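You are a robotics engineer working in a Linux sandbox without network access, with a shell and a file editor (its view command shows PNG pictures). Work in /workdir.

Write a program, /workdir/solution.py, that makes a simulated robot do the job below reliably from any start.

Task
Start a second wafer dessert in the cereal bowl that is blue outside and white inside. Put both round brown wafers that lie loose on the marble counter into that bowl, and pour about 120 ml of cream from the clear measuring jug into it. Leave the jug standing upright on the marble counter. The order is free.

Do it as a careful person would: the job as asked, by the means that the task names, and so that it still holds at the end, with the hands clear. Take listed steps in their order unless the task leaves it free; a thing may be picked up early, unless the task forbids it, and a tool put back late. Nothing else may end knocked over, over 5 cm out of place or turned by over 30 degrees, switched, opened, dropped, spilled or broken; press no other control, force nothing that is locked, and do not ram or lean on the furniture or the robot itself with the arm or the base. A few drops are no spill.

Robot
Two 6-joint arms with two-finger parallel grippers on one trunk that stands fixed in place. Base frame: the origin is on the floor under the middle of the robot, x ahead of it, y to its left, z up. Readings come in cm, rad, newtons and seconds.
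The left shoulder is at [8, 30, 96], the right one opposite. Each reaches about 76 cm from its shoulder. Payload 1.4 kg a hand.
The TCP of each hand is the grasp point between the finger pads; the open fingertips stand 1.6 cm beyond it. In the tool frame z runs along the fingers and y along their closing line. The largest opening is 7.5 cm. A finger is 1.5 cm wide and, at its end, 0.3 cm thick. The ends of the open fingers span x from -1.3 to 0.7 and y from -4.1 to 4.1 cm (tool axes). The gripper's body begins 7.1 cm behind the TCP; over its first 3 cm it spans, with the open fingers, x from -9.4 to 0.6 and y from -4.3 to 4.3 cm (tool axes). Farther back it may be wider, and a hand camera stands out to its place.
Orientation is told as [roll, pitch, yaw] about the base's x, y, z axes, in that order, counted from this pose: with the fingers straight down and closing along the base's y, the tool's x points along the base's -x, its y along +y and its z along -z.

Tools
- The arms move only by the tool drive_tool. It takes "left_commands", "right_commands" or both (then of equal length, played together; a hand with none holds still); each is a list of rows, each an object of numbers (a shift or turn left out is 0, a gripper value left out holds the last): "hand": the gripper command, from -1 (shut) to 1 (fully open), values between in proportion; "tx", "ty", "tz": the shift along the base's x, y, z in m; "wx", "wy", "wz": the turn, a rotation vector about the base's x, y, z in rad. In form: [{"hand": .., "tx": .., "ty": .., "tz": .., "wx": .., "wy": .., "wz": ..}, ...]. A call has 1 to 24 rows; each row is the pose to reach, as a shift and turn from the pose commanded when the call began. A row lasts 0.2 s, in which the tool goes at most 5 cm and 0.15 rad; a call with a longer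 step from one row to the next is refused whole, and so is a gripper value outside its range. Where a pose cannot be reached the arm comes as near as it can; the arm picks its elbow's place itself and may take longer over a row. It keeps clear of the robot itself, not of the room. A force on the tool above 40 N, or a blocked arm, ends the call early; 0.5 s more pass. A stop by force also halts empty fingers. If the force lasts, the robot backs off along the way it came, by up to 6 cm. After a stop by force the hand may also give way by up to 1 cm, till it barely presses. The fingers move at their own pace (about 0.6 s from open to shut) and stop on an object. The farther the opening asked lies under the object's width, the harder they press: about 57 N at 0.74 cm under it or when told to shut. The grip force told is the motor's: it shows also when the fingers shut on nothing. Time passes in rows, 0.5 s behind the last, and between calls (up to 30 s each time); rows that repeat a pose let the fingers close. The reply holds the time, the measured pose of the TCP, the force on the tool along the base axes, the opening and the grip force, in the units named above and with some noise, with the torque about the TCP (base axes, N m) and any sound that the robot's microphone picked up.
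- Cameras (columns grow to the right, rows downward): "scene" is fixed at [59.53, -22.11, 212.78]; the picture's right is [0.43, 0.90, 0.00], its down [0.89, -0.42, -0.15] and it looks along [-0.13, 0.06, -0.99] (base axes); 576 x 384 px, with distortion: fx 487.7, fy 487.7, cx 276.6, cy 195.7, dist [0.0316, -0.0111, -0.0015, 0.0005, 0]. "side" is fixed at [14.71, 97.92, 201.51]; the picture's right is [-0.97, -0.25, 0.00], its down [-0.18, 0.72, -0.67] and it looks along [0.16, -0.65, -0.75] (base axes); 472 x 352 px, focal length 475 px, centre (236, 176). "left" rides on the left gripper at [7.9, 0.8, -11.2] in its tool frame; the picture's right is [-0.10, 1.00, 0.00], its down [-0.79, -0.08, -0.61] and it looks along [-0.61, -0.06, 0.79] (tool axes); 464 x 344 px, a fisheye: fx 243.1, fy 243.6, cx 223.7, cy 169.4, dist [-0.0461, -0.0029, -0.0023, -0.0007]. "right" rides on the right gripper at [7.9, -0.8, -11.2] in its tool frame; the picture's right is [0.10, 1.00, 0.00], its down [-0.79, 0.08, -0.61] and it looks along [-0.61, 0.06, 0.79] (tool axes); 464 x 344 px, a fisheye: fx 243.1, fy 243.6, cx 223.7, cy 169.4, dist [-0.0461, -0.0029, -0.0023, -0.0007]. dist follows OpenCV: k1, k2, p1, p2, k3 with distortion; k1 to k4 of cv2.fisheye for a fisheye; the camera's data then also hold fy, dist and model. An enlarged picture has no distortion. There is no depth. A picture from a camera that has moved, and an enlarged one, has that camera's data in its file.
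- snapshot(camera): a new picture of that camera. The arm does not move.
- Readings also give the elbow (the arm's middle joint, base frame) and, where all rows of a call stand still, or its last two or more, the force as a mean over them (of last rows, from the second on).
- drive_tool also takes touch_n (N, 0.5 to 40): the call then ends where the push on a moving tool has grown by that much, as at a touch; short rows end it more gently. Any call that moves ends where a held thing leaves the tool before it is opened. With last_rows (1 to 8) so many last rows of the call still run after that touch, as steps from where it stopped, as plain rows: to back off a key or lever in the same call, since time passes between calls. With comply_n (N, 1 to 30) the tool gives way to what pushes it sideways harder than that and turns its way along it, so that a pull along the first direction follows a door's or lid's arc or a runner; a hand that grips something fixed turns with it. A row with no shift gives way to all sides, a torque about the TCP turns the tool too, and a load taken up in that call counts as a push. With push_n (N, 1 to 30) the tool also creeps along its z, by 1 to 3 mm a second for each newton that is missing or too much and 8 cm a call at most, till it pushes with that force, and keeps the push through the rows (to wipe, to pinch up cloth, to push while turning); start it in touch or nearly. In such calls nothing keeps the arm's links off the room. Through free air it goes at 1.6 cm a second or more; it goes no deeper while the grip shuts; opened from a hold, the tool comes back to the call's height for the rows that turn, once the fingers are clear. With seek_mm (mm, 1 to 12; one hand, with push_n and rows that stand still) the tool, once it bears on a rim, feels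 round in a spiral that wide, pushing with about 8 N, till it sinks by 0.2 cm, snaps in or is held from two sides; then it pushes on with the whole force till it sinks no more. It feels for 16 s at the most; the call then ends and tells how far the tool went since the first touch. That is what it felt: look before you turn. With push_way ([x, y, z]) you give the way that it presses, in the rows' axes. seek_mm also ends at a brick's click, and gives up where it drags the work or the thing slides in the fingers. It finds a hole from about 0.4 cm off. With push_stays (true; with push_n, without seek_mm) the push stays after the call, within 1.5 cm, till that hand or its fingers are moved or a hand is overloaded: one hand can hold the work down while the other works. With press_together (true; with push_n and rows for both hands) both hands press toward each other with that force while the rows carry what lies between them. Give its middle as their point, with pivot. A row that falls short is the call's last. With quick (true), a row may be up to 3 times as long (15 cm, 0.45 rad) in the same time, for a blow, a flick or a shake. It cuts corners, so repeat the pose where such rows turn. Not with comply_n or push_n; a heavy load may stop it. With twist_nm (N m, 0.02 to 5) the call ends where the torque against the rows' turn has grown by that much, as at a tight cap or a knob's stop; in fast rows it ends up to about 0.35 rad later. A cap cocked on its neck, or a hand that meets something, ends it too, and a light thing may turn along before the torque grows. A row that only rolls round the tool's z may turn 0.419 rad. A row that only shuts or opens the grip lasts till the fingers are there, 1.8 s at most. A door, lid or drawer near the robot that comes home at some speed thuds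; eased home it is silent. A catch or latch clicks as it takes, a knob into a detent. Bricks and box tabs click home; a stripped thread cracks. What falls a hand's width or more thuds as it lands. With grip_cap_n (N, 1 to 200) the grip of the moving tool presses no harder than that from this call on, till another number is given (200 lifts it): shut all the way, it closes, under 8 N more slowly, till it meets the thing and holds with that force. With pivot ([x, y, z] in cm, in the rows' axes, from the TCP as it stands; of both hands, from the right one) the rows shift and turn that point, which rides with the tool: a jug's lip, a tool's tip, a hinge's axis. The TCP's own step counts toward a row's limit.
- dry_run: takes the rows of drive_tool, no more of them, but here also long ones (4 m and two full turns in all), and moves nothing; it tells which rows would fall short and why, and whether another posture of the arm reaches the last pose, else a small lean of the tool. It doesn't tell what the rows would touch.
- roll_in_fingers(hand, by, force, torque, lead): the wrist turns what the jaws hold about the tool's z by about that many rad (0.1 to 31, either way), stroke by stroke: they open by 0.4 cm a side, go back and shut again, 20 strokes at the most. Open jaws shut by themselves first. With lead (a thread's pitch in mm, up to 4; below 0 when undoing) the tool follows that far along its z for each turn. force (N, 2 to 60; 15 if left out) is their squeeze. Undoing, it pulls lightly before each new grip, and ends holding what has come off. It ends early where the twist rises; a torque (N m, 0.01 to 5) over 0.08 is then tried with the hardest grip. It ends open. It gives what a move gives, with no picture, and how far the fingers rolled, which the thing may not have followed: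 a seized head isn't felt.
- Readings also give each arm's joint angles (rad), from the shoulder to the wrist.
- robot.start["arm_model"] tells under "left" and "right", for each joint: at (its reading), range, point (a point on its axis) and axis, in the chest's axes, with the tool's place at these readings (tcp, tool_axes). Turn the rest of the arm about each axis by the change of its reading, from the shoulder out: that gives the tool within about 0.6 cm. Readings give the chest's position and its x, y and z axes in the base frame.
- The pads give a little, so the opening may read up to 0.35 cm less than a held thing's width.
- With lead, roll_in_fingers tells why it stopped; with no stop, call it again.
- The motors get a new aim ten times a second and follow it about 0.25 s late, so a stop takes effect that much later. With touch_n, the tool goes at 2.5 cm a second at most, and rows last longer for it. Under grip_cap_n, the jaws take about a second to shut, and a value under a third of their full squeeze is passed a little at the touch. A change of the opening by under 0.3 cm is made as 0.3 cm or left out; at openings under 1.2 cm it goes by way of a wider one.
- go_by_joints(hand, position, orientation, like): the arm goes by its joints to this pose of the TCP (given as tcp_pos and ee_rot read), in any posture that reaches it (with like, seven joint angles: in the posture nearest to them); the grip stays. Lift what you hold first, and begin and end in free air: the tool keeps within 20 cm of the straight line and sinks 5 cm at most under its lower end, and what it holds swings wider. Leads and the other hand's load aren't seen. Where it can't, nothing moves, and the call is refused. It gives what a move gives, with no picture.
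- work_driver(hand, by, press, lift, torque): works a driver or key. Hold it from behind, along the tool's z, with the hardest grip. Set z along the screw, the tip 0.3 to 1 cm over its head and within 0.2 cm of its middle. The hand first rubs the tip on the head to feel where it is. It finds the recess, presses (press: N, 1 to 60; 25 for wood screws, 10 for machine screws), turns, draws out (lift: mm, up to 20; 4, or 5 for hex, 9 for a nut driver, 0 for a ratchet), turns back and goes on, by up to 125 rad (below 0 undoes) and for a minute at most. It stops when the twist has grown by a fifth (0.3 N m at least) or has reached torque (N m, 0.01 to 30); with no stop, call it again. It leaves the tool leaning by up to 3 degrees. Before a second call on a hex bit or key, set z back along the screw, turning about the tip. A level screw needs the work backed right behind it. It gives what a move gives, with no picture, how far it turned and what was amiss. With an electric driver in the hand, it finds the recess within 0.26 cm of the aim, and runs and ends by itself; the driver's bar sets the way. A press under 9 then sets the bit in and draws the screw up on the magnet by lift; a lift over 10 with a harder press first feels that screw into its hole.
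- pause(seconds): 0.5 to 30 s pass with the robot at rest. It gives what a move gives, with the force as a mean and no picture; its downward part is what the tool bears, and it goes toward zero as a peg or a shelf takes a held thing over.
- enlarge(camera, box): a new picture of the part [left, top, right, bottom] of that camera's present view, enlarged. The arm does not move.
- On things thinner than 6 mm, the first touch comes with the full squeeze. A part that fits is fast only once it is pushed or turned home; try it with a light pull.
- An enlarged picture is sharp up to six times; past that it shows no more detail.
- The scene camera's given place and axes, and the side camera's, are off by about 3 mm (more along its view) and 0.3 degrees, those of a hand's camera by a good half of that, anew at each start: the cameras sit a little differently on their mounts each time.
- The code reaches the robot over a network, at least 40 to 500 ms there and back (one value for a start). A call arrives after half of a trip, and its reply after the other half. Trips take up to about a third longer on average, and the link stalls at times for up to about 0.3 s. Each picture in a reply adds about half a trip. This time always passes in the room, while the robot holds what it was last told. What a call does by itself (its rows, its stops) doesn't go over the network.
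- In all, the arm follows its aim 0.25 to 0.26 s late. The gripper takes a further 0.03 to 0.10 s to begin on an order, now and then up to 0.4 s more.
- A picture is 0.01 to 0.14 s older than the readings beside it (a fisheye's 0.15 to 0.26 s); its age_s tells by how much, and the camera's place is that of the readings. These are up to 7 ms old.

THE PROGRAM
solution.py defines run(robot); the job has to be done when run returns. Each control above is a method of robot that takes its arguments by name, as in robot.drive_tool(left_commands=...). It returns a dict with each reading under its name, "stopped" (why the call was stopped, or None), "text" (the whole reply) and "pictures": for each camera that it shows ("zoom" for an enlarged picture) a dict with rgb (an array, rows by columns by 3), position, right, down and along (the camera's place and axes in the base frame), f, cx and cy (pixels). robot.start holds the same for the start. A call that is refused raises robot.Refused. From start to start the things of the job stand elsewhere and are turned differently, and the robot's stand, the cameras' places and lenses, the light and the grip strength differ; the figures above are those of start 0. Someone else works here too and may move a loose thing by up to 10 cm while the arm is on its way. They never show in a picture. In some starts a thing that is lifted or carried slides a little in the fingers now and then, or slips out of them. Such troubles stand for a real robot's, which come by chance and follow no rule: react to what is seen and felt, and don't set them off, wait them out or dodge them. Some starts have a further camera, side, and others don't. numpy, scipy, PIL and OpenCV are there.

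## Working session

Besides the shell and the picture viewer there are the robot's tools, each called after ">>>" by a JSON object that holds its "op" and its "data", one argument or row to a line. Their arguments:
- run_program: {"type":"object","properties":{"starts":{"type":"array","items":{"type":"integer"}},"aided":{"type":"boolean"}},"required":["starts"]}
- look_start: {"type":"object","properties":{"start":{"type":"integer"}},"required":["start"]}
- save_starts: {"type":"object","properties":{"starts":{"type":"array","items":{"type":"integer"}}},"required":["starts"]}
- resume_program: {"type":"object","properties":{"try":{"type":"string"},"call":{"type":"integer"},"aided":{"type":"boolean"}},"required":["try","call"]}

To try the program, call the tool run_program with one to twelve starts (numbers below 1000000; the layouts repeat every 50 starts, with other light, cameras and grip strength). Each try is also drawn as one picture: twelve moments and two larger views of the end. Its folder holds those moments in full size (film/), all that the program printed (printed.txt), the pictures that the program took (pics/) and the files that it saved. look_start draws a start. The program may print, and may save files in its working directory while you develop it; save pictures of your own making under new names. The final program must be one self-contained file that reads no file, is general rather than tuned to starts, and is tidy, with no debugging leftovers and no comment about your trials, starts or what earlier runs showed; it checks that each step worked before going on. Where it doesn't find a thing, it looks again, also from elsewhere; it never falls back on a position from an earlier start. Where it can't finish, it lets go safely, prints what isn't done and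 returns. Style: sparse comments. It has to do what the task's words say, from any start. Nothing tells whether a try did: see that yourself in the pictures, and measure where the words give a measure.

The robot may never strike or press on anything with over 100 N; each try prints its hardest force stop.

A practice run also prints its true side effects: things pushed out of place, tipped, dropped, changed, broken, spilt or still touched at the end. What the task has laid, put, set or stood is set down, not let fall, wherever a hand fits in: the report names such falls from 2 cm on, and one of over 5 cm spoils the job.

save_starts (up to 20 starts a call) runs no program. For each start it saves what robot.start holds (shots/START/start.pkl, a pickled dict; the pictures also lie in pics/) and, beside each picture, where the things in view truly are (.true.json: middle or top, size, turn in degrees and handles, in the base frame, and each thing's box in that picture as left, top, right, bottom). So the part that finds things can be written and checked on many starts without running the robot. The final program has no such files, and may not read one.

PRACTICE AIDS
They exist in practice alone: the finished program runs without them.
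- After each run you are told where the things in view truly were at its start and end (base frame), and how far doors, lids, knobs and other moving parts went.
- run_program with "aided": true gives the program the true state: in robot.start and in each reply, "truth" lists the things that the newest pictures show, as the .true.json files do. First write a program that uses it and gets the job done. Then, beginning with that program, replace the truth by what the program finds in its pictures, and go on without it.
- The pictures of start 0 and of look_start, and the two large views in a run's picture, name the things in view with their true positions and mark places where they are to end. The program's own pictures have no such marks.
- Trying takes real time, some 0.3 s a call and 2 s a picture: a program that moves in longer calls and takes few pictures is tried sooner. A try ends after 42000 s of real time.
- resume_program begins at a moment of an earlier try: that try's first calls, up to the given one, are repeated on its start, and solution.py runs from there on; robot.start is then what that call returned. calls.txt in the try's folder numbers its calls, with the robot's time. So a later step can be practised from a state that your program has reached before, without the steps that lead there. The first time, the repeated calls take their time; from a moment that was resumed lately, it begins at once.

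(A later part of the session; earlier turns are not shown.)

View /workdir/dev/m1.png

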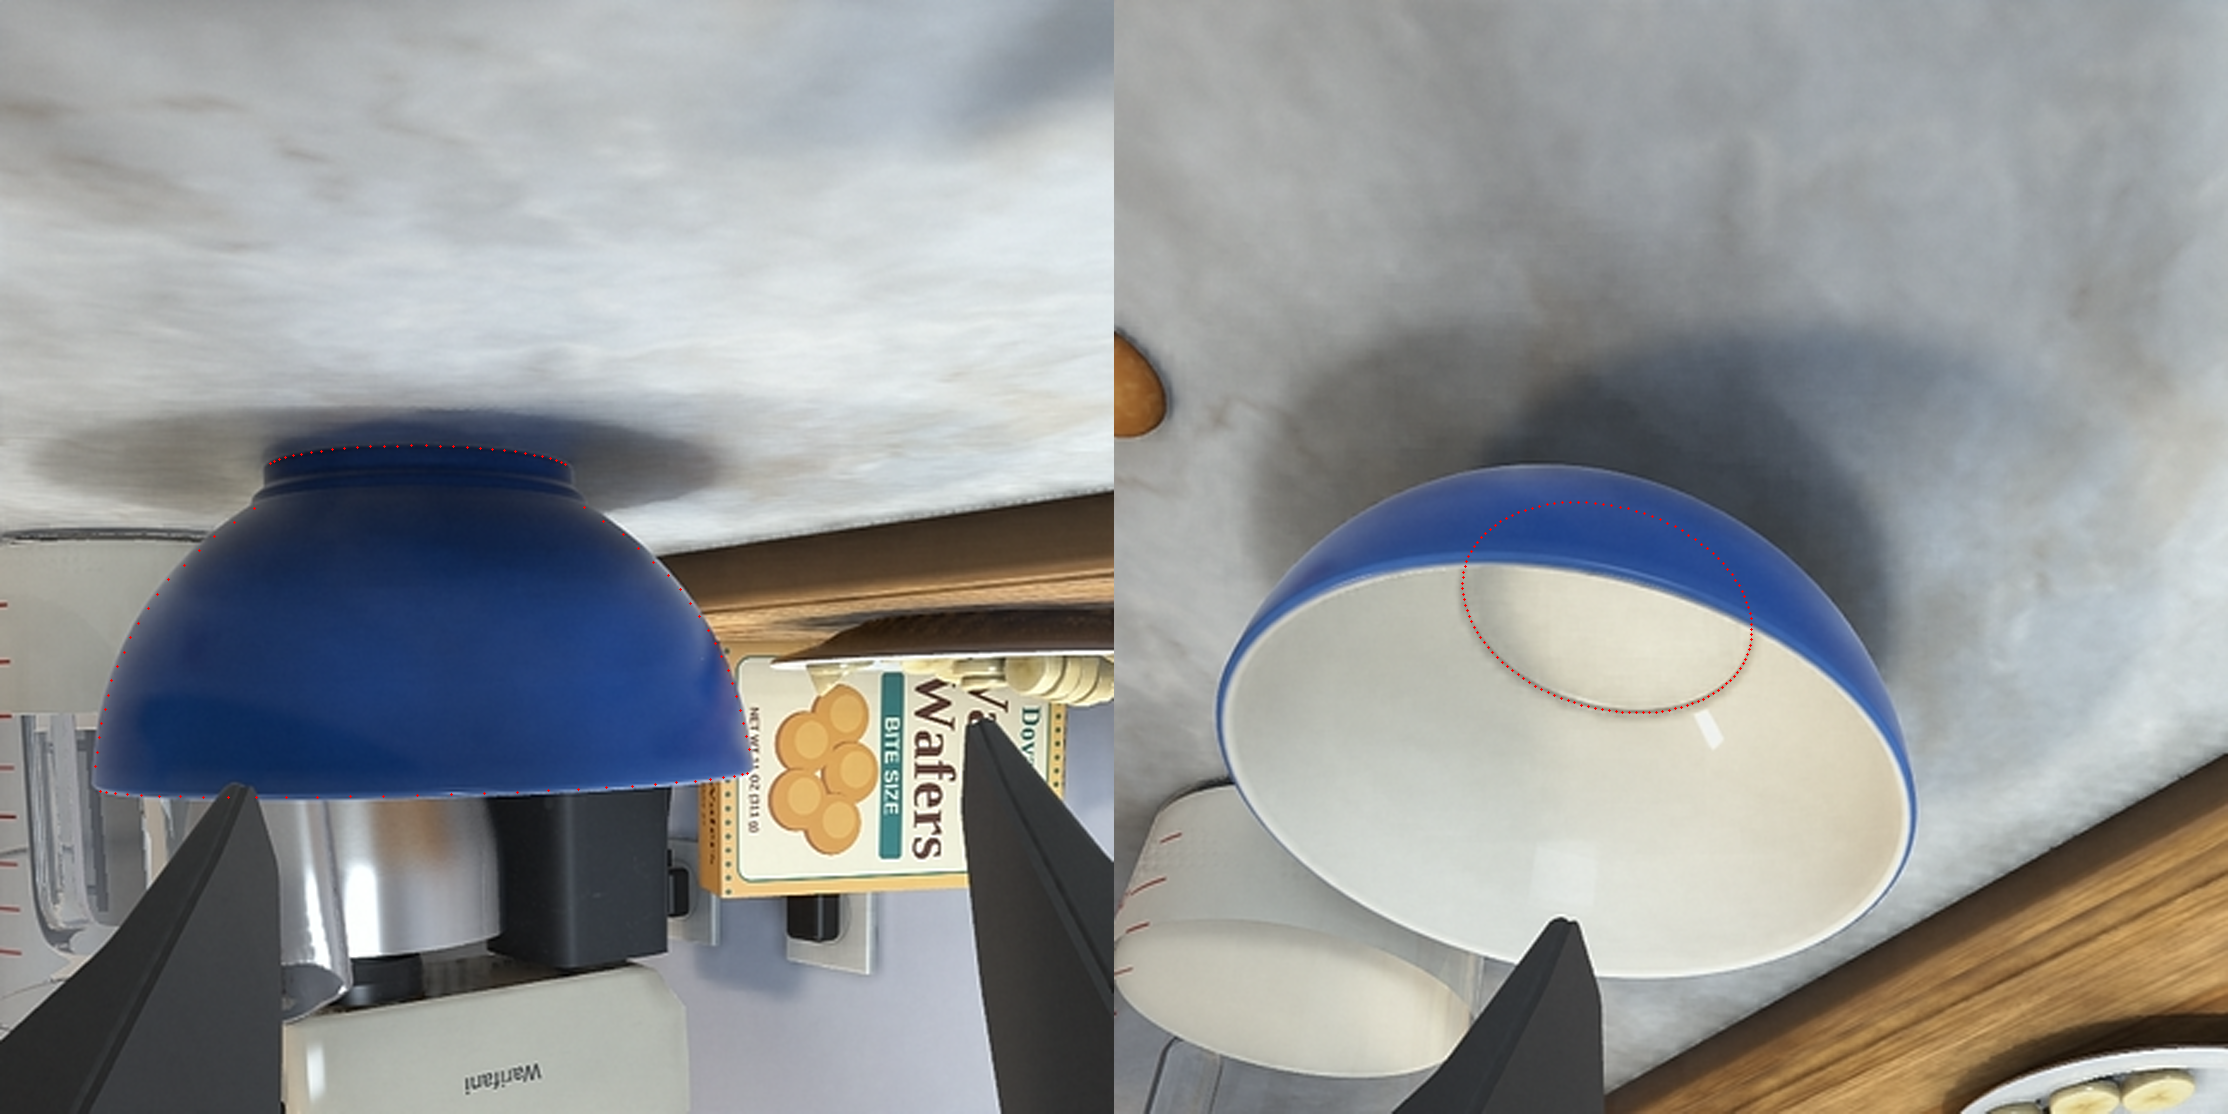

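```bash
cd /workdir; ls -la . dev src runs; cat src/a_geom.py
```

```text
.:
total 44
drwxr-xr-x  8 agent agent 4096 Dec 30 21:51 .
drwxr-xr-x 22 root  root  4096 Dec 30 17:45 ..
drwxr-xr-x  2 agent agent 4096 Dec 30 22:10 dev
drwxr-xr-x  2 agent agent 4096 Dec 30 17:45 pics
drwxr-xr-x 10 agent agent 4096 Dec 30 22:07 runs
drwxr-xr-x 42 agent agent 4096 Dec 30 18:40 shots
-rw-r--r--  1 agent agent 5735 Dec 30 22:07 solution.py
drwxr-xr-x  2 agent agent 4096 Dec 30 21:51 src
drwxr-xr-x  3 agent agent 4096 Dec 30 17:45 start0

dev:
total 2116
drwxr-xr-x 2 agent agent    4096 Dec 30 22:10 .
drwxr-xr-x 8 agent agent    4096 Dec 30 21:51 ..
-rw-r--r-- 1 agent agent    5388 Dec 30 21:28 base.py
-rw-r--r-- 1 agent agent    1226 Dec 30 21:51 bowl1.py
-rw-r--r-- 1 agent agent    2732 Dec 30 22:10 bowl2.py
-rw-r--r-- 1 agent agent    1034 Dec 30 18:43 e1.py
-rw-r--r-- 1 agent agent    1223 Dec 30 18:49 e2.py
-rw-r--r-- 1 agent agent    2174 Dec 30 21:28 e3.py
-rw-r--r-- 1 agent agent    2545 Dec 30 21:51 e4.py
-rw-r--r-- 1 agent agent     347 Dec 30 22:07 e5.py
-rw-r--r-- 1 agent agent    1889 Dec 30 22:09 jug1.py
-rw-r--r-- 1 agent agent    1652 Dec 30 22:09 jug2.py
-rw-r--r-- 1 agent agent 2086789 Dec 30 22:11 m1.png
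-rw-r--r-- 1 agent agent     407 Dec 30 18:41 mont.py
-rw-r--r-- 1 agent agent     846 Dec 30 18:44 reach.py
-rw-r--r-- 1 agent agent     606 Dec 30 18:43 sheet.py
-rw-r--r-- 1 agent agent     900 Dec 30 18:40 summ.py
-rw-r--r-- 1 agent agent    1087 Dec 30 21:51 t.py
-rw-r--r-- 1 agent agent    1405 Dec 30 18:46 vis.py

runs:
total 40
drwxr-xr-x 10 agent agent 4096 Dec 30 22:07 .
drwxr-xr-x  8 agent agent 4096 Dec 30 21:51 ..
drwxr-xr-x  4 agent agent 4096 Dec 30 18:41 003_start0
drwxr-xr-x  4 agent agent 4096 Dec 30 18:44 004_start0
drwxr-xr-x  4 agent agent 4096 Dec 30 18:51 005_start2
drwxr-xr-x  4 agent agent 4096 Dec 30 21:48 006_start2
drwxr-xr-x  4 agent agent 4096 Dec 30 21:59 007_start2
drwxr-xr-x  4 agent agent 4096 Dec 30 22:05 008_start2
drwxr-xr-x  4 agent agent 4096 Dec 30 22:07 009_start2
drwxr-xr-x  3 agent agent 4096 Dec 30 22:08 010_start2

src:
total 20
drwxr-xr-x 2 agent agent 4096 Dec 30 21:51 .
drwxr-xr-x 8 agent agent 4096 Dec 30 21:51 ..
-rw-r--r-- 1 agent agent 9549 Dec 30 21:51 a_geom.py
"""Puts the two loose wafers into the cereal bowl and pours 120 ml of cream over them."""
import cv2
import numpy as np
from scipy import ndimage
from scipy.spatial.transform import Rotation

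# Lengths are in cm, volumes in ml, angles in rad.
COUNTER = 90.0
UP = np.array([0.0, 0.0, 1.0])
rad = np.radians
norm = np.linalg.norm


class Trouble(Exception):
    pass


def turn(v):
    return cv2.Rodrigues(np.asarray(v, float))[0]


def turn_of(R):
    return Rotation.from_matrix(R).as_rotvec()


def about_z(a):
    return turn([0, 0, a])


def heading(a):
    return np.array([np.cos(a), np.sin(a), 0.0])


def bearing(v):
    return np.arctan2(v[1], v[0])


def wrap(a):
    return (a + np.pi) % (2 * np.pi) - np.pi


def unit(v):
    return v / (norm(v, axis=-1, keepdims=True) + 1e-12)


def gap(a, b):
    return norm(np.asarray(a)[..., :2] - np.asarray(b)[..., :2], axis=-1)


def ring(r, z, a):
    return np.stack(np.broadcast_arrays(r * np.cos(a), r * np.sin(a), z), -1)


class Pose:
    def __init__(self, p=(0, 0, 0), R=np.eye(3)):
        self.p, self.R = np.array(p, float), np.array(R, float)

    def __call__(self, points):
        return np.asarray(points, float) @ self.R.T + self.p

    def __mul__(self, other):
        return Pose(self(other.p), self.R @ other.R)

    def inverse(self):
        return Pose(-self.R.T @ self.p, self.R.T)

    def moved(self, shift=(0, 0, 0), rotation=(0, 0, 0)):
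        return Pose(self.p + shift, turn(rotation) @ self.R)

    def off(self, other):
        return norm(other.p - self.p), norm(turn_of(other.R @ self.R.T))

    def toward(self, other, share):
        return self.moved((other.p - self.p) * share, turn_of(other.R @ self.R.T) * share)

    @property
    def yaw(self):
        return bearing(self.R[:, 0])

    @property
    def lean(self):
        return np.arccos(np.clip(self.R[2, 2], -1, 1))


class View:
    """A picture with its camera."""

    def __init__(self, picture):
        self.rgb = np.asarray(picture["rgb"], np.float32)
        self.size = np.array(self.rgb.shape[1::-1])
        self.eye = np.array(picture["position"], float)
        self.axes = np.array([picture["right"], picture["down"], picture["along"]], float)
        self.f = np.array([picture["f"], picture.get("fy", picture["f"])], float)
        self.centre = np.array([picture["cx"], picture["cy"]], float)
        self.dist = picture.get("dist")
        self.fisheye = picture.get("model") == "fisheye"
        self.layers = {}

    def _bend(self, xy):
        if self.dist is None:
            return xy
        k, r2 = self.dist, (xy ** 2).sum(-1, keepdims=True)
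        if self.fisheye:
            r = np.sqrt(r2) + 1e-9
            t = np.arctan(r)
            return xy * t * (1 + k[0] * t ** 2 + k[1] * t ** 4 + k[2] * t ** 6 + k[3] * t ** 8) / r
        r2 = np.minimum(r2, 2.0)
        cross = 2 * xy[..., :1] * xy[..., 1:] * np.array([k[2], k[3]])
        return xy * (1 + k[0] * r2 + k[1] * r2 ** 2 + k[4] * r2 ** 3) + cross + (r2 + 2 * xy ** 2) * np.array([k[3], k[2]])

    def project(self, points):
        d = (np.asarray(points, float) - self.eye) @ self.axes.T
        return self._bend(d[..., :2] / np.maximum(d[..., 2:], 1e-3)) * self.f + self.centre

    def rays(self, pixels):
        bent = (np.asarray(pixels, float) - self.centre) / self.f
        xy = bent.copy()
        for _ in range(0 if self.dist is None else 25):
            xy += (bent - self._bend(xy)) * (1 + (xy ** 2).sum(-1, keepdims=True) * self.fisheye) ** 0.7
        return unit(np.concatenate([xy, np.ones_like(xy[..., :1])], -1) @ self.axes)

    def on_level(self, pixels, z):
        d = self.rays(pixels)
        return self.eye + d * (z - self.eye[2]) / d[..., 2:]

    def shows(self, pixels, margin=2):
        return ((pixels >= margin) & (pixels < self.size - 1 - margin)).all(-1)

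    def scale(self, point):
        return self.f[0] / norm(point - self.eye)

    def layer(self, name, blur=0.8):
        if (name, blur) not in self.layers:
            r, g, b = np.log(cv2.GaussianBlur(self.rgb, (0, 0), 0.6) + 20).transpose(2, 0, 1)
            image = {"blue": b - r, "red": r - g - np.maximum(g - b, 0), "light": (r + g + b) / 3,
                     "colour": np.dstack([r, g, b])}[name]
            self.layers[name, blur] = cv2.GaussianBlur(image, (0, 0), blur)
        return self.layers[name, blur]


def sample(image, pixels):
    grid = pixels.reshape(-1, pixels.shape[-2], 2).astype(np.float32)
    values = cv2.remap(image, grid[..., 0], grid[..., 1], cv2.INTER_LINEAR, borderMode=cv2.BORDER_REPLICATE)
    return values.reshape(pixels.shape[:-1] + image.shape[2:])


class Edge:
    """Points of a thing's outline, with what the picture shows across it."""

    def __init__(self, points, along, outward, layer, kind, full):
        self.points, self.along, self.outward = points, along, outward
        self.layer, self.kind, self.full = layer, kind, full

    def in_view(self, view, pose):
        pixels = view.project(pose(self.points))
        t = unit(view.project(pose(self.points + 0.05 * self.along)) - pixels)
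        normals = np.stack([t[:, 1], -t[:, 0]], -1)
        out = view.project(pose(self.points + 0.05 * self.outward)) - pixels
        return pixels, normals * np.sign((normals * out).sum(-1, keepdims=True) + 1e-12)

    def response(self, view, pixels, normals, step):
        """From 0 to about 1: how much each pixel looks like this edge."""
        image = view.layer(self.layer, round(0.6 * step, 1))
        inner, outer = sample(image, pixels - step * normals), sample(image, pixels + step * normals)
        if self.kind == "change":
            value = norm(outer - inner, axis=-1)
        elif self.kind in ("rise", "fall"):
            value = (outer - inner) * (1 if self.kind == "rise" else -1)
        else:
            inner, outer = sample(image, pixels - 2 * step * normals), sample(image, pixels + 2 * step * normals)
            sign = 1 if self.kind == "ridge" else -1
            middle = sample(image, pixels)
            value = np.minimum(sign * (middle - inner), sign * (middle - outer))
        value = np.maximum(value, 0) * view.shows(pixels)
        return value / (value + self.full)


def best_shift(view, edges, pose, span):
    """The shift across the line of sight, of up to span, that lays the edges best on the picture."""
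    reach = span * view.scale(pose.p)
    step = max(1.0, reach / 20)
    axis = np.arange(-reach, reach + 0.1, step)
    shifts = np.stack(np.meshgrid(axis, axis), -1).reshape(-1, 2)
    score = 0
    for edge in edges:
        pixels, normals = edge.in_view(view, pose)
        score = score + edge.response(view, pixels + shifts[:, None], normals, step).sum(1)
    middle = pose(np.vstack([e.points for e in edges]).mean(0))
    return view.rays(view.project(middle) + shifts[np.argmax(score)]) * norm(middle - view.eye) + view.eye - middle


def fit(view, outline, prior, spread, search=0.0, spans=(0.8, 0.5, 0.3, 0.2, 0.15), start=None):
    """Fits a thing's outline to a picture. Gives the pose and each edge's share of matched points."""
    pose, spread = start or prior, np.asarray(spread, float)
    if search:
        pose = pose.moved(best_shift(view, outline(pose.inverse()(view.eye)), pose, search))
    for span in spans:
        reach = max(3.0, span * view.scale(pose.p))
        step = max(1.0, reach / 10)
        offsets = np.linspace(-reach, reach, 41)
        found = []
        for edge in outline(pose.inverse()(view.eye)):
            pixels, normals = edge.in_view(view, pose)
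            score = edge.response(view, pixels[:, None] + offsets[:, None] * normals[:, None], normals[:, None], step)
            score = ndimage.gaussian_filter1d(score, 1.0, axis=1) * (1 - 0.3 * (offsets / reach) ** 2)
            at = offsets[score.argmax(1)]
            found.append((edge.points, pixels + at[:, None] * normals, normals, score.max(1)))
        points, targets, normals, strength = (np.concatenate(part) for part in zip(*found))

        def misses(p):
            return ((view.project(p(points)) - targets) * normals).sum(-1)

        noise = max(0.8, reach / 4)
        for _ in range(4):
            miss = misses(pose)
            slope = np.stack([(misses(pose.moved(d[:3], d[3:])) - miss) / 1e-3 for d in np.eye(6) * 1e-3], -1)
            weight = strength ** 2 / (1 + (miss / noise) ** 2) ** 2 / noise ** 2
            drift = np.r_[pose.p - prior.p, turn_of(pose.R @ prior.R.T)]
            d = np.linalg.solve(slope.T * weight @ slope + np.diag(spread ** -2.0),
                                -slope.T @ (weight * miss) - drift / spread ** 2)
            pose = pose.moved(d[:3], d[3:])
    good = (np.abs(misses(pose)) < max(1.5, 0.07 * view.scale(pose.p))) & (strength > 0.3)
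    return pose, [part.mean() if len(part) else 0.0 for part in np.split(good, np.cumsum([len(f[0]) for f in found])[:-1])]


def circle(r, z, angles, *look):
    return Edge(ring(r, z, angles), ring(1, 0, angles + np.pi / 2), ring(1, 0, angles), *look)


def flanks(radii, heights, eye, *look):
    """The silhouette of a round body seen from eye."""
    slope = np.gradient(radii, heights)
    facing = (radii + slope * (eye[2] - heights)) / norm(eye[:2])
    seen = np.abs(facing) < 1
    a = bearing(eye) + np.r_[np.arccos(facing[seen]), -np.arccos(facing[seen])]
    r, z, s = (np.tile(v[seen], 2) for v in (radii, heights, slope))
    points, outward = ring(r, z, a), unit(ring(1, -s, a))
    return Edge(points, unit(np.cross(outward, points - eye)), outward, *look)
```

```bash
cd /workdir; cat dev/base.py; echo ------; cat dev/e3.py; echo -----; cat dev/t.py; echo ----; cat dev/jug2.py; echo ----; cat dev/bowl2.py
```

```text
import numpy as np, cv2, pickle, time
from scipy.spatial.transform import Rotation as Rot
np.set_printoptions(precision=2, suppress=True, linewidth=160)
DOWN = np.diag([-1.0, 1.0, -1.0])
def rot(v): return cv2.Rodrigues(np.asarray(v, float))[0]
def rotvec(R): return Rot.from_matrix(R).as_rotvec()
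def rz(a): return rot([0, 0, a])
def unit(v): v=np.asarray(v,float); return v/np.linalg.norm(v)

class Chain:
    def __init__(s, model, chest):
        keep=[i for i,a in enumerate(model['axis']) if np.linalg.norm(a)>0.5]
        s.keep=keep
        s.at=np.array(model['at'])[keep]; s.lim=np.array(model['range'])[keep]
        s.pt=np.array(model['point'])[keep]+chest; s.ax=np.array([unit(model['axis'][i]) for i in keep])
        s.p0=np.array(model['tcp'])+chest
        s.R0=Rot.from_matrix(np.array(model['tool_axes']).T).as_matrix()
    def fk(s,q):
        R=np.eye(3); t=np.zeros(3); P=[];A=[]
        for a,p,d in zip(s.ax,s.pt,q-s.at):
            P.append(R@p+t); A.append(R@a)
            Ri=rot(a*d); t=R@(p-Ri@p)+t; R=R@Ri
        return R@s.p0+t, R@s.R0, np.array(P), np.array(A)
    def ik(s,p,R,q,n=40):
        q=np.array(q,float)
        for _ in range(n):
            pc,Rc,P,A=s.fk(q)
            e=np.r_[(p-pc)/20,rotvec(R@Rc.T)]
            if np.abs(e).max()<1e-3: break
            J=np.vstack([np.cross(A,pc-P).T/20,A.T])
            dq=np.linalg.solve(J.T@J+1e-3*np.eye(6),J.T@e)
            q=np.clip(q+dq*min(1,0.4/np.abs(dq).max()),s.lim[:,0],s.lim[:,1])
        return q,np.abs(e).max()<5e-3
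    def margin(s,q): return np.minimum(q-s.lim[:,0],s.lim[:,1]-q)

class Arm:
    def __init__(s,robot,side,st):
        s.r=robot; s.side=side; s.chain=Chain(st['arm_model'][side],np.array(st['chest position'])) if 'arm_model' in st else None
        s.take(st)
    def take(s,rep):
        k=s.side
        if k+'_tcp_pos' in rep:
            s.p=np.array(rep[k+'_tcp_pos'],float); s.R=Rot.from_euler('xyz',rep[k+'_ee_rot']).as_matrix()@DOWN
            s.q=np.array(rep[k+'_joint angles'])[[0,1,3,4,5,6]]; s.w=rep[k+'_width']; s.F=np.array(rep[k+'_ft_force']); s.T=np.array(rep[k+'_ft_torque']); s.grip=rep[k+'_finger_force']
        s.rep=rep
        return rep
    def rows(s,rows,**kw):
        return s.take(s.r.drive_tool(**{s.side+'_commands':rows},**kw))
    def shift(s,d=(0,0,0),w=(0,0,0),hand=None,v=3.0,om=0.12,hold=0,**kw):
        d=np.array(d,float); w=np.array(w,float)
        n=max(1,int(np.ceil(max(np.linalg.norm(d)/v,np.linalg.norm(w)/om))))
        done=0
        while done<n:
            m=min(24-hold,n-done)
            rows=[dict(zip(('tx','ty','tz','wx','wy','wz'),map(float,np.r_[d*(i+1)/n/100,w*(i+1)/n]))) for i in range(m)]
            if done+m==n: rows+=[dict(rows[-1]) for _ in range(hold)]
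            if hand is not None:
                for r in rows: r['hand']=hand
            rep=s.rows(rows,**kw); done+=m
            if rep['stopped']: break
        return rep
    def to(s,p,R=None,**kw):
        return s.shift(np.array(p)-s.p,(0,0,0) if R is None else rotvec(R@s.R.T),**kw)
    def show(s,tag=''):
        print(tag,s.side,'p',s.p,'rpy',np.degrees(Rot.from_matrix(s.R@DOWN).as_euler('xyz')),'q',s.q,'F',s.F,'T',s.T,'w',s.w,'g',s.grip,'t',s.rep.get('clock'),s.rep['stopped'])

def zoom_at(robot,cam,p,pt,r):
    d=np.array(pt)-p['position']; z=d@p['along']
    u=p['cx']+p['f']*d@p['right']/z; v=p['cy']+p['f']*d@p['down']/z; r=p['f']*r/z
    H,W=p['rgb'].shape[:2]
    box=[int(max(0,u-r)),int(max(0,v-r)),int(min(W,u+r)),int(min(H,v+r))]
    return robot.enlarge(camera=cam,box=box)['pictures']['zoom']
def thing(tr,name): return [t for t in tr if t['name']==name]
def aim(az,pitch,roll=0):
    return rz(np.radians(az))@rot([0,-np.radians(pitch),0])@rz(np.radians(roll))@DOWN
def follow(A,poses,hand=None,hold=0,**kw):
    p0,R0=A.p.copy(),A.R.copy()
    poses=list(poses)+[poses[-1]]*hold
    for i in range(0,len(poses),24):
        rows=[dict(zip(('tx','ty','tz','wx','wy','wz'),map(float,np.r_[(p-p0)/100,rotvec(R@R0.T)]))) for p,R in poses[i:i+24]]
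        if hand is not None:
            for r in rows: r['hand']=hand
        rep=A.rows(rows,**kw); p0,R0=poses[i:i+24][-1]
        if rep['stopped']: print('STOP',rep['stopped']); break
    return rep
def jto(A,p,R,v=3.5,om=0.12,**kw):
    q,ok=A.chain.ik(p,R,A.q,n=100)
    if not ok: print('no ik',p,q)
    for n in range(1,200):
        ps=[A.chain.fk(A.q+(q-A.q)*i/n)[:2] for i in range(n+1)]
        if all(np.linalg.norm(a[0]-b[0])<v and np.linalg.norm(rotvec(a[1]@b[1].T))<om for a,b in zip(ps,ps[1:])): break
    return follow(A,ps[1:],**kw)
def jug_truth(tr):
    t=thing(tr,'measuring jug')[0]; a=np.radians(t['yaw']); r=np.array([np.cos(a),np.sin(a),0])
    c=np.array(t['centre'])-1.5*r; c[2]=90
    return c,r,t
def opening(w): return float(np.clip(w/7.5*2-1,-1,1))
def settle(A,p,R,n=4,tol=0.25,atol=0.012,**kw):
    for i in range(n):
        if np.linalg.norm(p-A.p)<tol and np.linalg.norm(rotvec(R@A.R.T))<atol: break
        A.to(p,R,**kw)
def hzoom(robot,cam,box): return robot.enlarge(camera=cam,box=[int(b) for b in box])
def proj(p,X):
    d=(np.asarray(X,float)-p['position'])@np.array([p['right'],p['down'],p['along']]).T
    r=np.hypot(d[...,0],d[...,1])+1e-9; t=np.arctan2(r,d[...,2]); k=p['dist']
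    s=t*(1+k[0]*t**2+k[1]*t**4+k[2]*t**6+k[3]*t**8)/r
    return np.stack([p['cx']+p['f']*d[...,0]*s,p['cy']+p['fy']*d[...,1]*s],-1)
------
def run(robot):
    st=robot.start
    L=Arm(robot,'left',st); R=Arm(robot,'right',st)
    sc=st['pictures']['scene']; sd=st['pictures']['side']
    c,r,t=jug_truth(st['truth']); bowl=np.array(thing(st['truth'],'cereal bowl')[0]['centre'])
    jto(L,bowl+[-8,16,12],aim(-55,30)); L.show('watch')
    lp=robot.snapshot(camera='left')['pictures']['left']; u=proj(lp,bowl); box=[u[0]-80,max(0,u[1]-60),u[0]+80,u[1]+60]
    z=hzoom(robot,'left',box); print(z['text'],{k:v for k,v in z['pictures']['zoom'].items() if k!='rgb'})
    G=aim(t['yaw']+90,60); g=c+9.5*r+[0,0,8]
    jto(R,g-G[:,2]*10,G,hand=opening(3.0))
    settle(R,g-G[:,2]*4,G); R.show('near')
    settle(R,g+G[:,2]*1,G,v=1); R.show('in')
    R.shift(hand=-1,hold=5); R.show('shut'); print(jug_truth(R.rep['truth'])[2])
    p0,R0=R.p.copy(),R.R.copy()
    c,r,t=jug_truth(robot.snapshot(camera='right')['truth'])
    for dz in (1,2,3,4,4):
        R.to(p0+[0,0,dz],R0,v=0.7,om=0.03); R.show('lift'); print(jug_truth(R.rep['truth'])[2])
    J0=rz(np.radians(t['yaw'])); lip0=c-7.1*r+[0,0,14.4]
    Rrel=J0.T@R0; prel=J0.T@(p0-lip0)
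    def pose(th,lip,az=-90):
        J=rz(np.radians(az))@rot([0,-np.radians(th),0]); return lip+J@prel,J@Rrel
    b=bowl*[1,1,0]
    way=[(0,lip0+[0,0,4]),(15,b+[0,-9,107]),(30,b+[0,-6,105]),(45,b+[0,-3.5,102.5]),(55,b+[0,-2.5,101])]
    for th,lip in way:
        R.to(*pose(th,lip),v=1,om=0.04); R.show(th)
    for th in (58,61,63,65,67,69,71,73):
        settle(R,*pose(th,b+[0,-2.5,100.5]),n=1,v=1,om=0.01,hold=8); R.show(th)
        print(jug_truth(hzoom(robot,'left',box)['truth'])[2])
        if th in (61,67,73): robot.snapshot(camera='right'); zoom_at(robot,'scene',sc,bowl,13); zoom_at(robot,'side',sd,bowl+[0,-4,4],13)
    R.take(robot.pause(seconds=5)); hzoom(robot,'left',box)
    for th,lip in way[::-1]:
        R.to(*pose(th,lip),v=1,om=0.04); R.show(th)
    hzoom(robot,'left',box); zoom_at(robot,'scene',sc,bowl,9)
    for dz in (2,1,0,-0.5,-0.5,-0.5):
        R.to(p0+[0,0,dz],R0,v=0.7,om=0.03); R.show('down'); print(jug_truth(R.rep['truth'])[2])
    R.shift(hand=opening(3),hold=4); R.show('open')
    R.to(g-G[:,2]*10,G,v=1)
    robot.snapshot(camera='right')
-----
import sys,json,glob,pickle; sys.path.insert(0,'/workdir/dev')
for f in sorted(glob.glob('/workdir/src/[a-c]_*.py')): exec(compile(open(f).read(),f,'exec'))
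np.set_printoptions(precision=2,suppress=True,linewidth=160)
def lv(f):
    import vis; return View(vis.load(f[:-4] if f.endswith('.png') else f))
def draw(view,edges,pose,k=2,im=None,col=(0,0,255)):
    if im is None: im=cv2.resize(view.rgb[:,:,::-1].astype('u1'),None,fx=k,fy=k,interpolation=cv2.INTER_CUBIC)
    for e in edges:
        for u in view.project(pose(e.points if isinstance(e,Edge) else e)):
            if np.abs(u).max()<5000: cv2.circle(im,tuple(((u+.5)*k-.5).round().astype(int).tolist()),1,col,-1)
    return im
def sheet(ims,cols,w=None,out='/workdir/dev/m1.png'):
    if w: ims=[cv2.resize(i,None,fx=w/i.shape[1],fy=w/i.shape[1],interpolation=cv2.INTER_AREA) for i in ims]
    W=max(i.shape[1] for i in ims);H=max(i.shape[0] for i in ims); c=np.zeros((H*-(-len(ims)//cols),W*cols,3),'u1')
    for k,i in enumerate(ims): c[k//cols*H:k//cols*H+i.shape[0],k%cols*W:k%cols*W+i.shape[1]]=i
    cv2.imwrite(out,c)
----
from t import *
A=np.linspace(-np.pi,np.pi,144,endpoint=False)
def rimr(a): return 5.88+1.21*np.exp(-(wrap(a-np.pi)/.31)**2)
def rim(a):
    f=lambda a: ring(rimr(a),14.42,a)
    return Edge(f(a),unit(f(a+.01)-f(a)),ring(1,0,a),'light','valley',0.08)
def unwrapw(v,pose):
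    a,z=np.meshgrid(rad(np.arange(-150,-60,.2)),np.arange(14.5,0,-1/60))
    im=sample(v.rgb,v.project(pose(ring(5.02+.066*z,z,a))))[:,:,::-1].astype('u1').copy()
    for k in range(0,450,50):
        for zz in range(15): cv2.circle(im,(k,int((14.5-zz)*60)),2,(0,255,0) if zz%5 else (255,0,0),-1)
    return im
ims=[]
v=lv('/workdir/runs/003_start0/pics/004_zoom')
p0=Pose([47.5-1.49,-22.9-.16,90],about_z(rad(6)))
pose,q=fit(v,lambda e:[rim(A)],p0,[2,2,.01,.001,.001,.2],search=1.5); print(pose.p,np.degrees(pose.yaw),q)
ims.append(unwrapw(v,pose))
v=lv('/workdir/runs/007_start2/pics/020_zoom')
p0=Pose([47.9+.13,-22.5+1.5,90],about_z(rad(-95)))
def ol(eye):
    fr=bearing(eye)+np.linspace(-1.2,1.2,30); z=np.linspace(.5,12,30)
    return [rim(A),circle(4.85,0.35,fr,'light','fall',.1),flanks(5+.066*z,z,eye,'colour','change',.1),circle(5.1,5.1,A[::2],'colour','change',.1)]
pose,q=fit(v,ol,p0,[2,2,2,.1,.1,.03],search=2); print(pose.p,np.degrees(turn_of(pose.R@p0.R.T)),q)
ims.append(unwrapw(v,pose))
import vis
def flat(v,pose):
    a,z=np.meshgrid(np.arange(3,12,1/60),np.arange(14.5,0,-1/60))
    im=sample(v.rgb,v.project(pose(np.stack([a,a*0-.5,z],-1))))[:,:,::-1].astype('u1').copy()
    for k in range(0,540,60):
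        for zz in range(15): cv2.circle(im,(k,int((14.5-zz)*60)),2,(0,255,0) if zz%5 else (255,0,0),-1)
    return im
ims.append(flat(v,pose))
sheet(ims,3)
----
from t import *
A=np.linspace(0,2*np.pi,120,endpoint=False)
Z=np.arange(0.9,6.6,.3); Rr=np.interp(Z,[.8,1.5,2.5,3.5,4.5,5.5,6.5],[3.6,4.6,5.7,6.4,6.9,7.2,7.4])
v=lv('/workdir/runs/007_start2/pics/008_zoom'); print(v.eye)
m=cv2.morphologyEx((v.layer('blue',0.3)>0.3).astype('u1'),cv2.MORPH_OPEN,np.ones((3,3)))
def ol(eye):
    fr=bearing(eye)+np.linspace(-1.2,1.2,30)
    return [flanks(Rr,Z,eye,'blue','fall',.1),Edge(ring(7.4,6.78,fr),ring(1,0,fr+np.pi/2),ring(0,1,fr),'blue','fall',.1),Edge(ring(3.4,0,fr),ring(1,0,fr+np.pi/2),ring(0,-1,fr),'blue','fall',.1)]
pose,q=fit(v,ol,Pose([48.7,-4,90]),[3,3,3,.06,.06,.001],search=5); print(pose.p,np.degrees(turn_of(pose.R)),q,pose.inverse()(v.eye))
ims=[draw(v,ol(pose.inverse()(v.eye)),pose,k=2.4)]
n,lab,stt,_=cv2.connectedComponentsWithStats(m); k=lab[tuple(v.project(pose([0,0,3.5]))[::-1].astype(int))]
hull=cv2.convexHull(cv2.findNonZero((lab==k).astype('u1')))
zs=np.arange(1,6.6,0.5); out=[]
for z in zs:
    for r in np.arange(7.7,1,-0.02):
        if min(cv2.pointPolygonTest(hull,tuple(u),True) for u in v.project(pose(ring(r,z,A))))>-0.7: break
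    out.append(r)
print(zs,np.array(out))
# floor ring and cream circles
def o1(eye):
    near=np.cos(A-bearing(eye))>0.1
    return [circle(7.3,6.8,A[near],'blue','rise',0.1),circle(7.3,6.8,A[~near],'colour','change',0.1)]
def scan(f,c,kind,zr,rr,scene=False):
    v=lv('/workdir/runs/'+f)
    pose,q=fit(v,(lambda e:[circle(7.3,6.8,A,'blue','rise',0.1)]) if scene else o1,Pose(c),[2,2,3,.001,.001,.001] if scene else [2,2,2,.1,.1,.001],search=3)
    eye=pose.inverse()(v.eye); best=[]
    for z in zr:
        row=[]
        for r in rr:
            P=ring(r,z,A); hit=P+(eye-P)*((6.8-z)/(eye[2]-z)); ok=norm(hit[:,:2],axis=1)<6.9
            if ok.sum()<8: row.append(0); continue
            e=circle(r,z,A[ok],'light',kind,0.03); row.append(e.response(v,*[a[None] for a in e.in_view(v,pose)],1).mean())
        best.append((max(row),z,rr[np.argmax(row)]))
    best=np.array(best); print(f,'\n',best.T)
    s,z,r=best[best[:,0].argmax()]
    return draw(v,[ring(r,z,A)],pose,k=2.4 if not scene else 1.5)
ims.append(scan('007_start2/pics/012_zoom',[48.7,-4,90],'valley',np.arange(.3,1.8,.15),np.arange(2.5,4,.02)))
scan('007_start2/pics/017_zoom',[48.7,-4,90],'valley',np.arange(.3,1.8,.15),np.arange(2.5,4,.02),True)
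scan('006_start2/pics/064_zoom',[49.1,1.6,90],'fall',np.arange(3,5.5,.2),np.arange(5.5,7,.02),True)
scan('006_start2/pics/063_zoom',[49.1,1.6,90],'fall',np.arange(3,5.5,.2),np.arange(5.5,7,.02))
scan('006_start2/pics/042_zoom',[49.1,1.6,90],'fall',np.arange(2,4.5,.2),np.arange(4.5,6.5,.02),True)
scan('006_start2/pics/040_zoom',[49.1,1.6,90],'fall',np.arange(2,4.5,.2),np.arange(4.5,6.5,.02))
sheet(ims,2)
```

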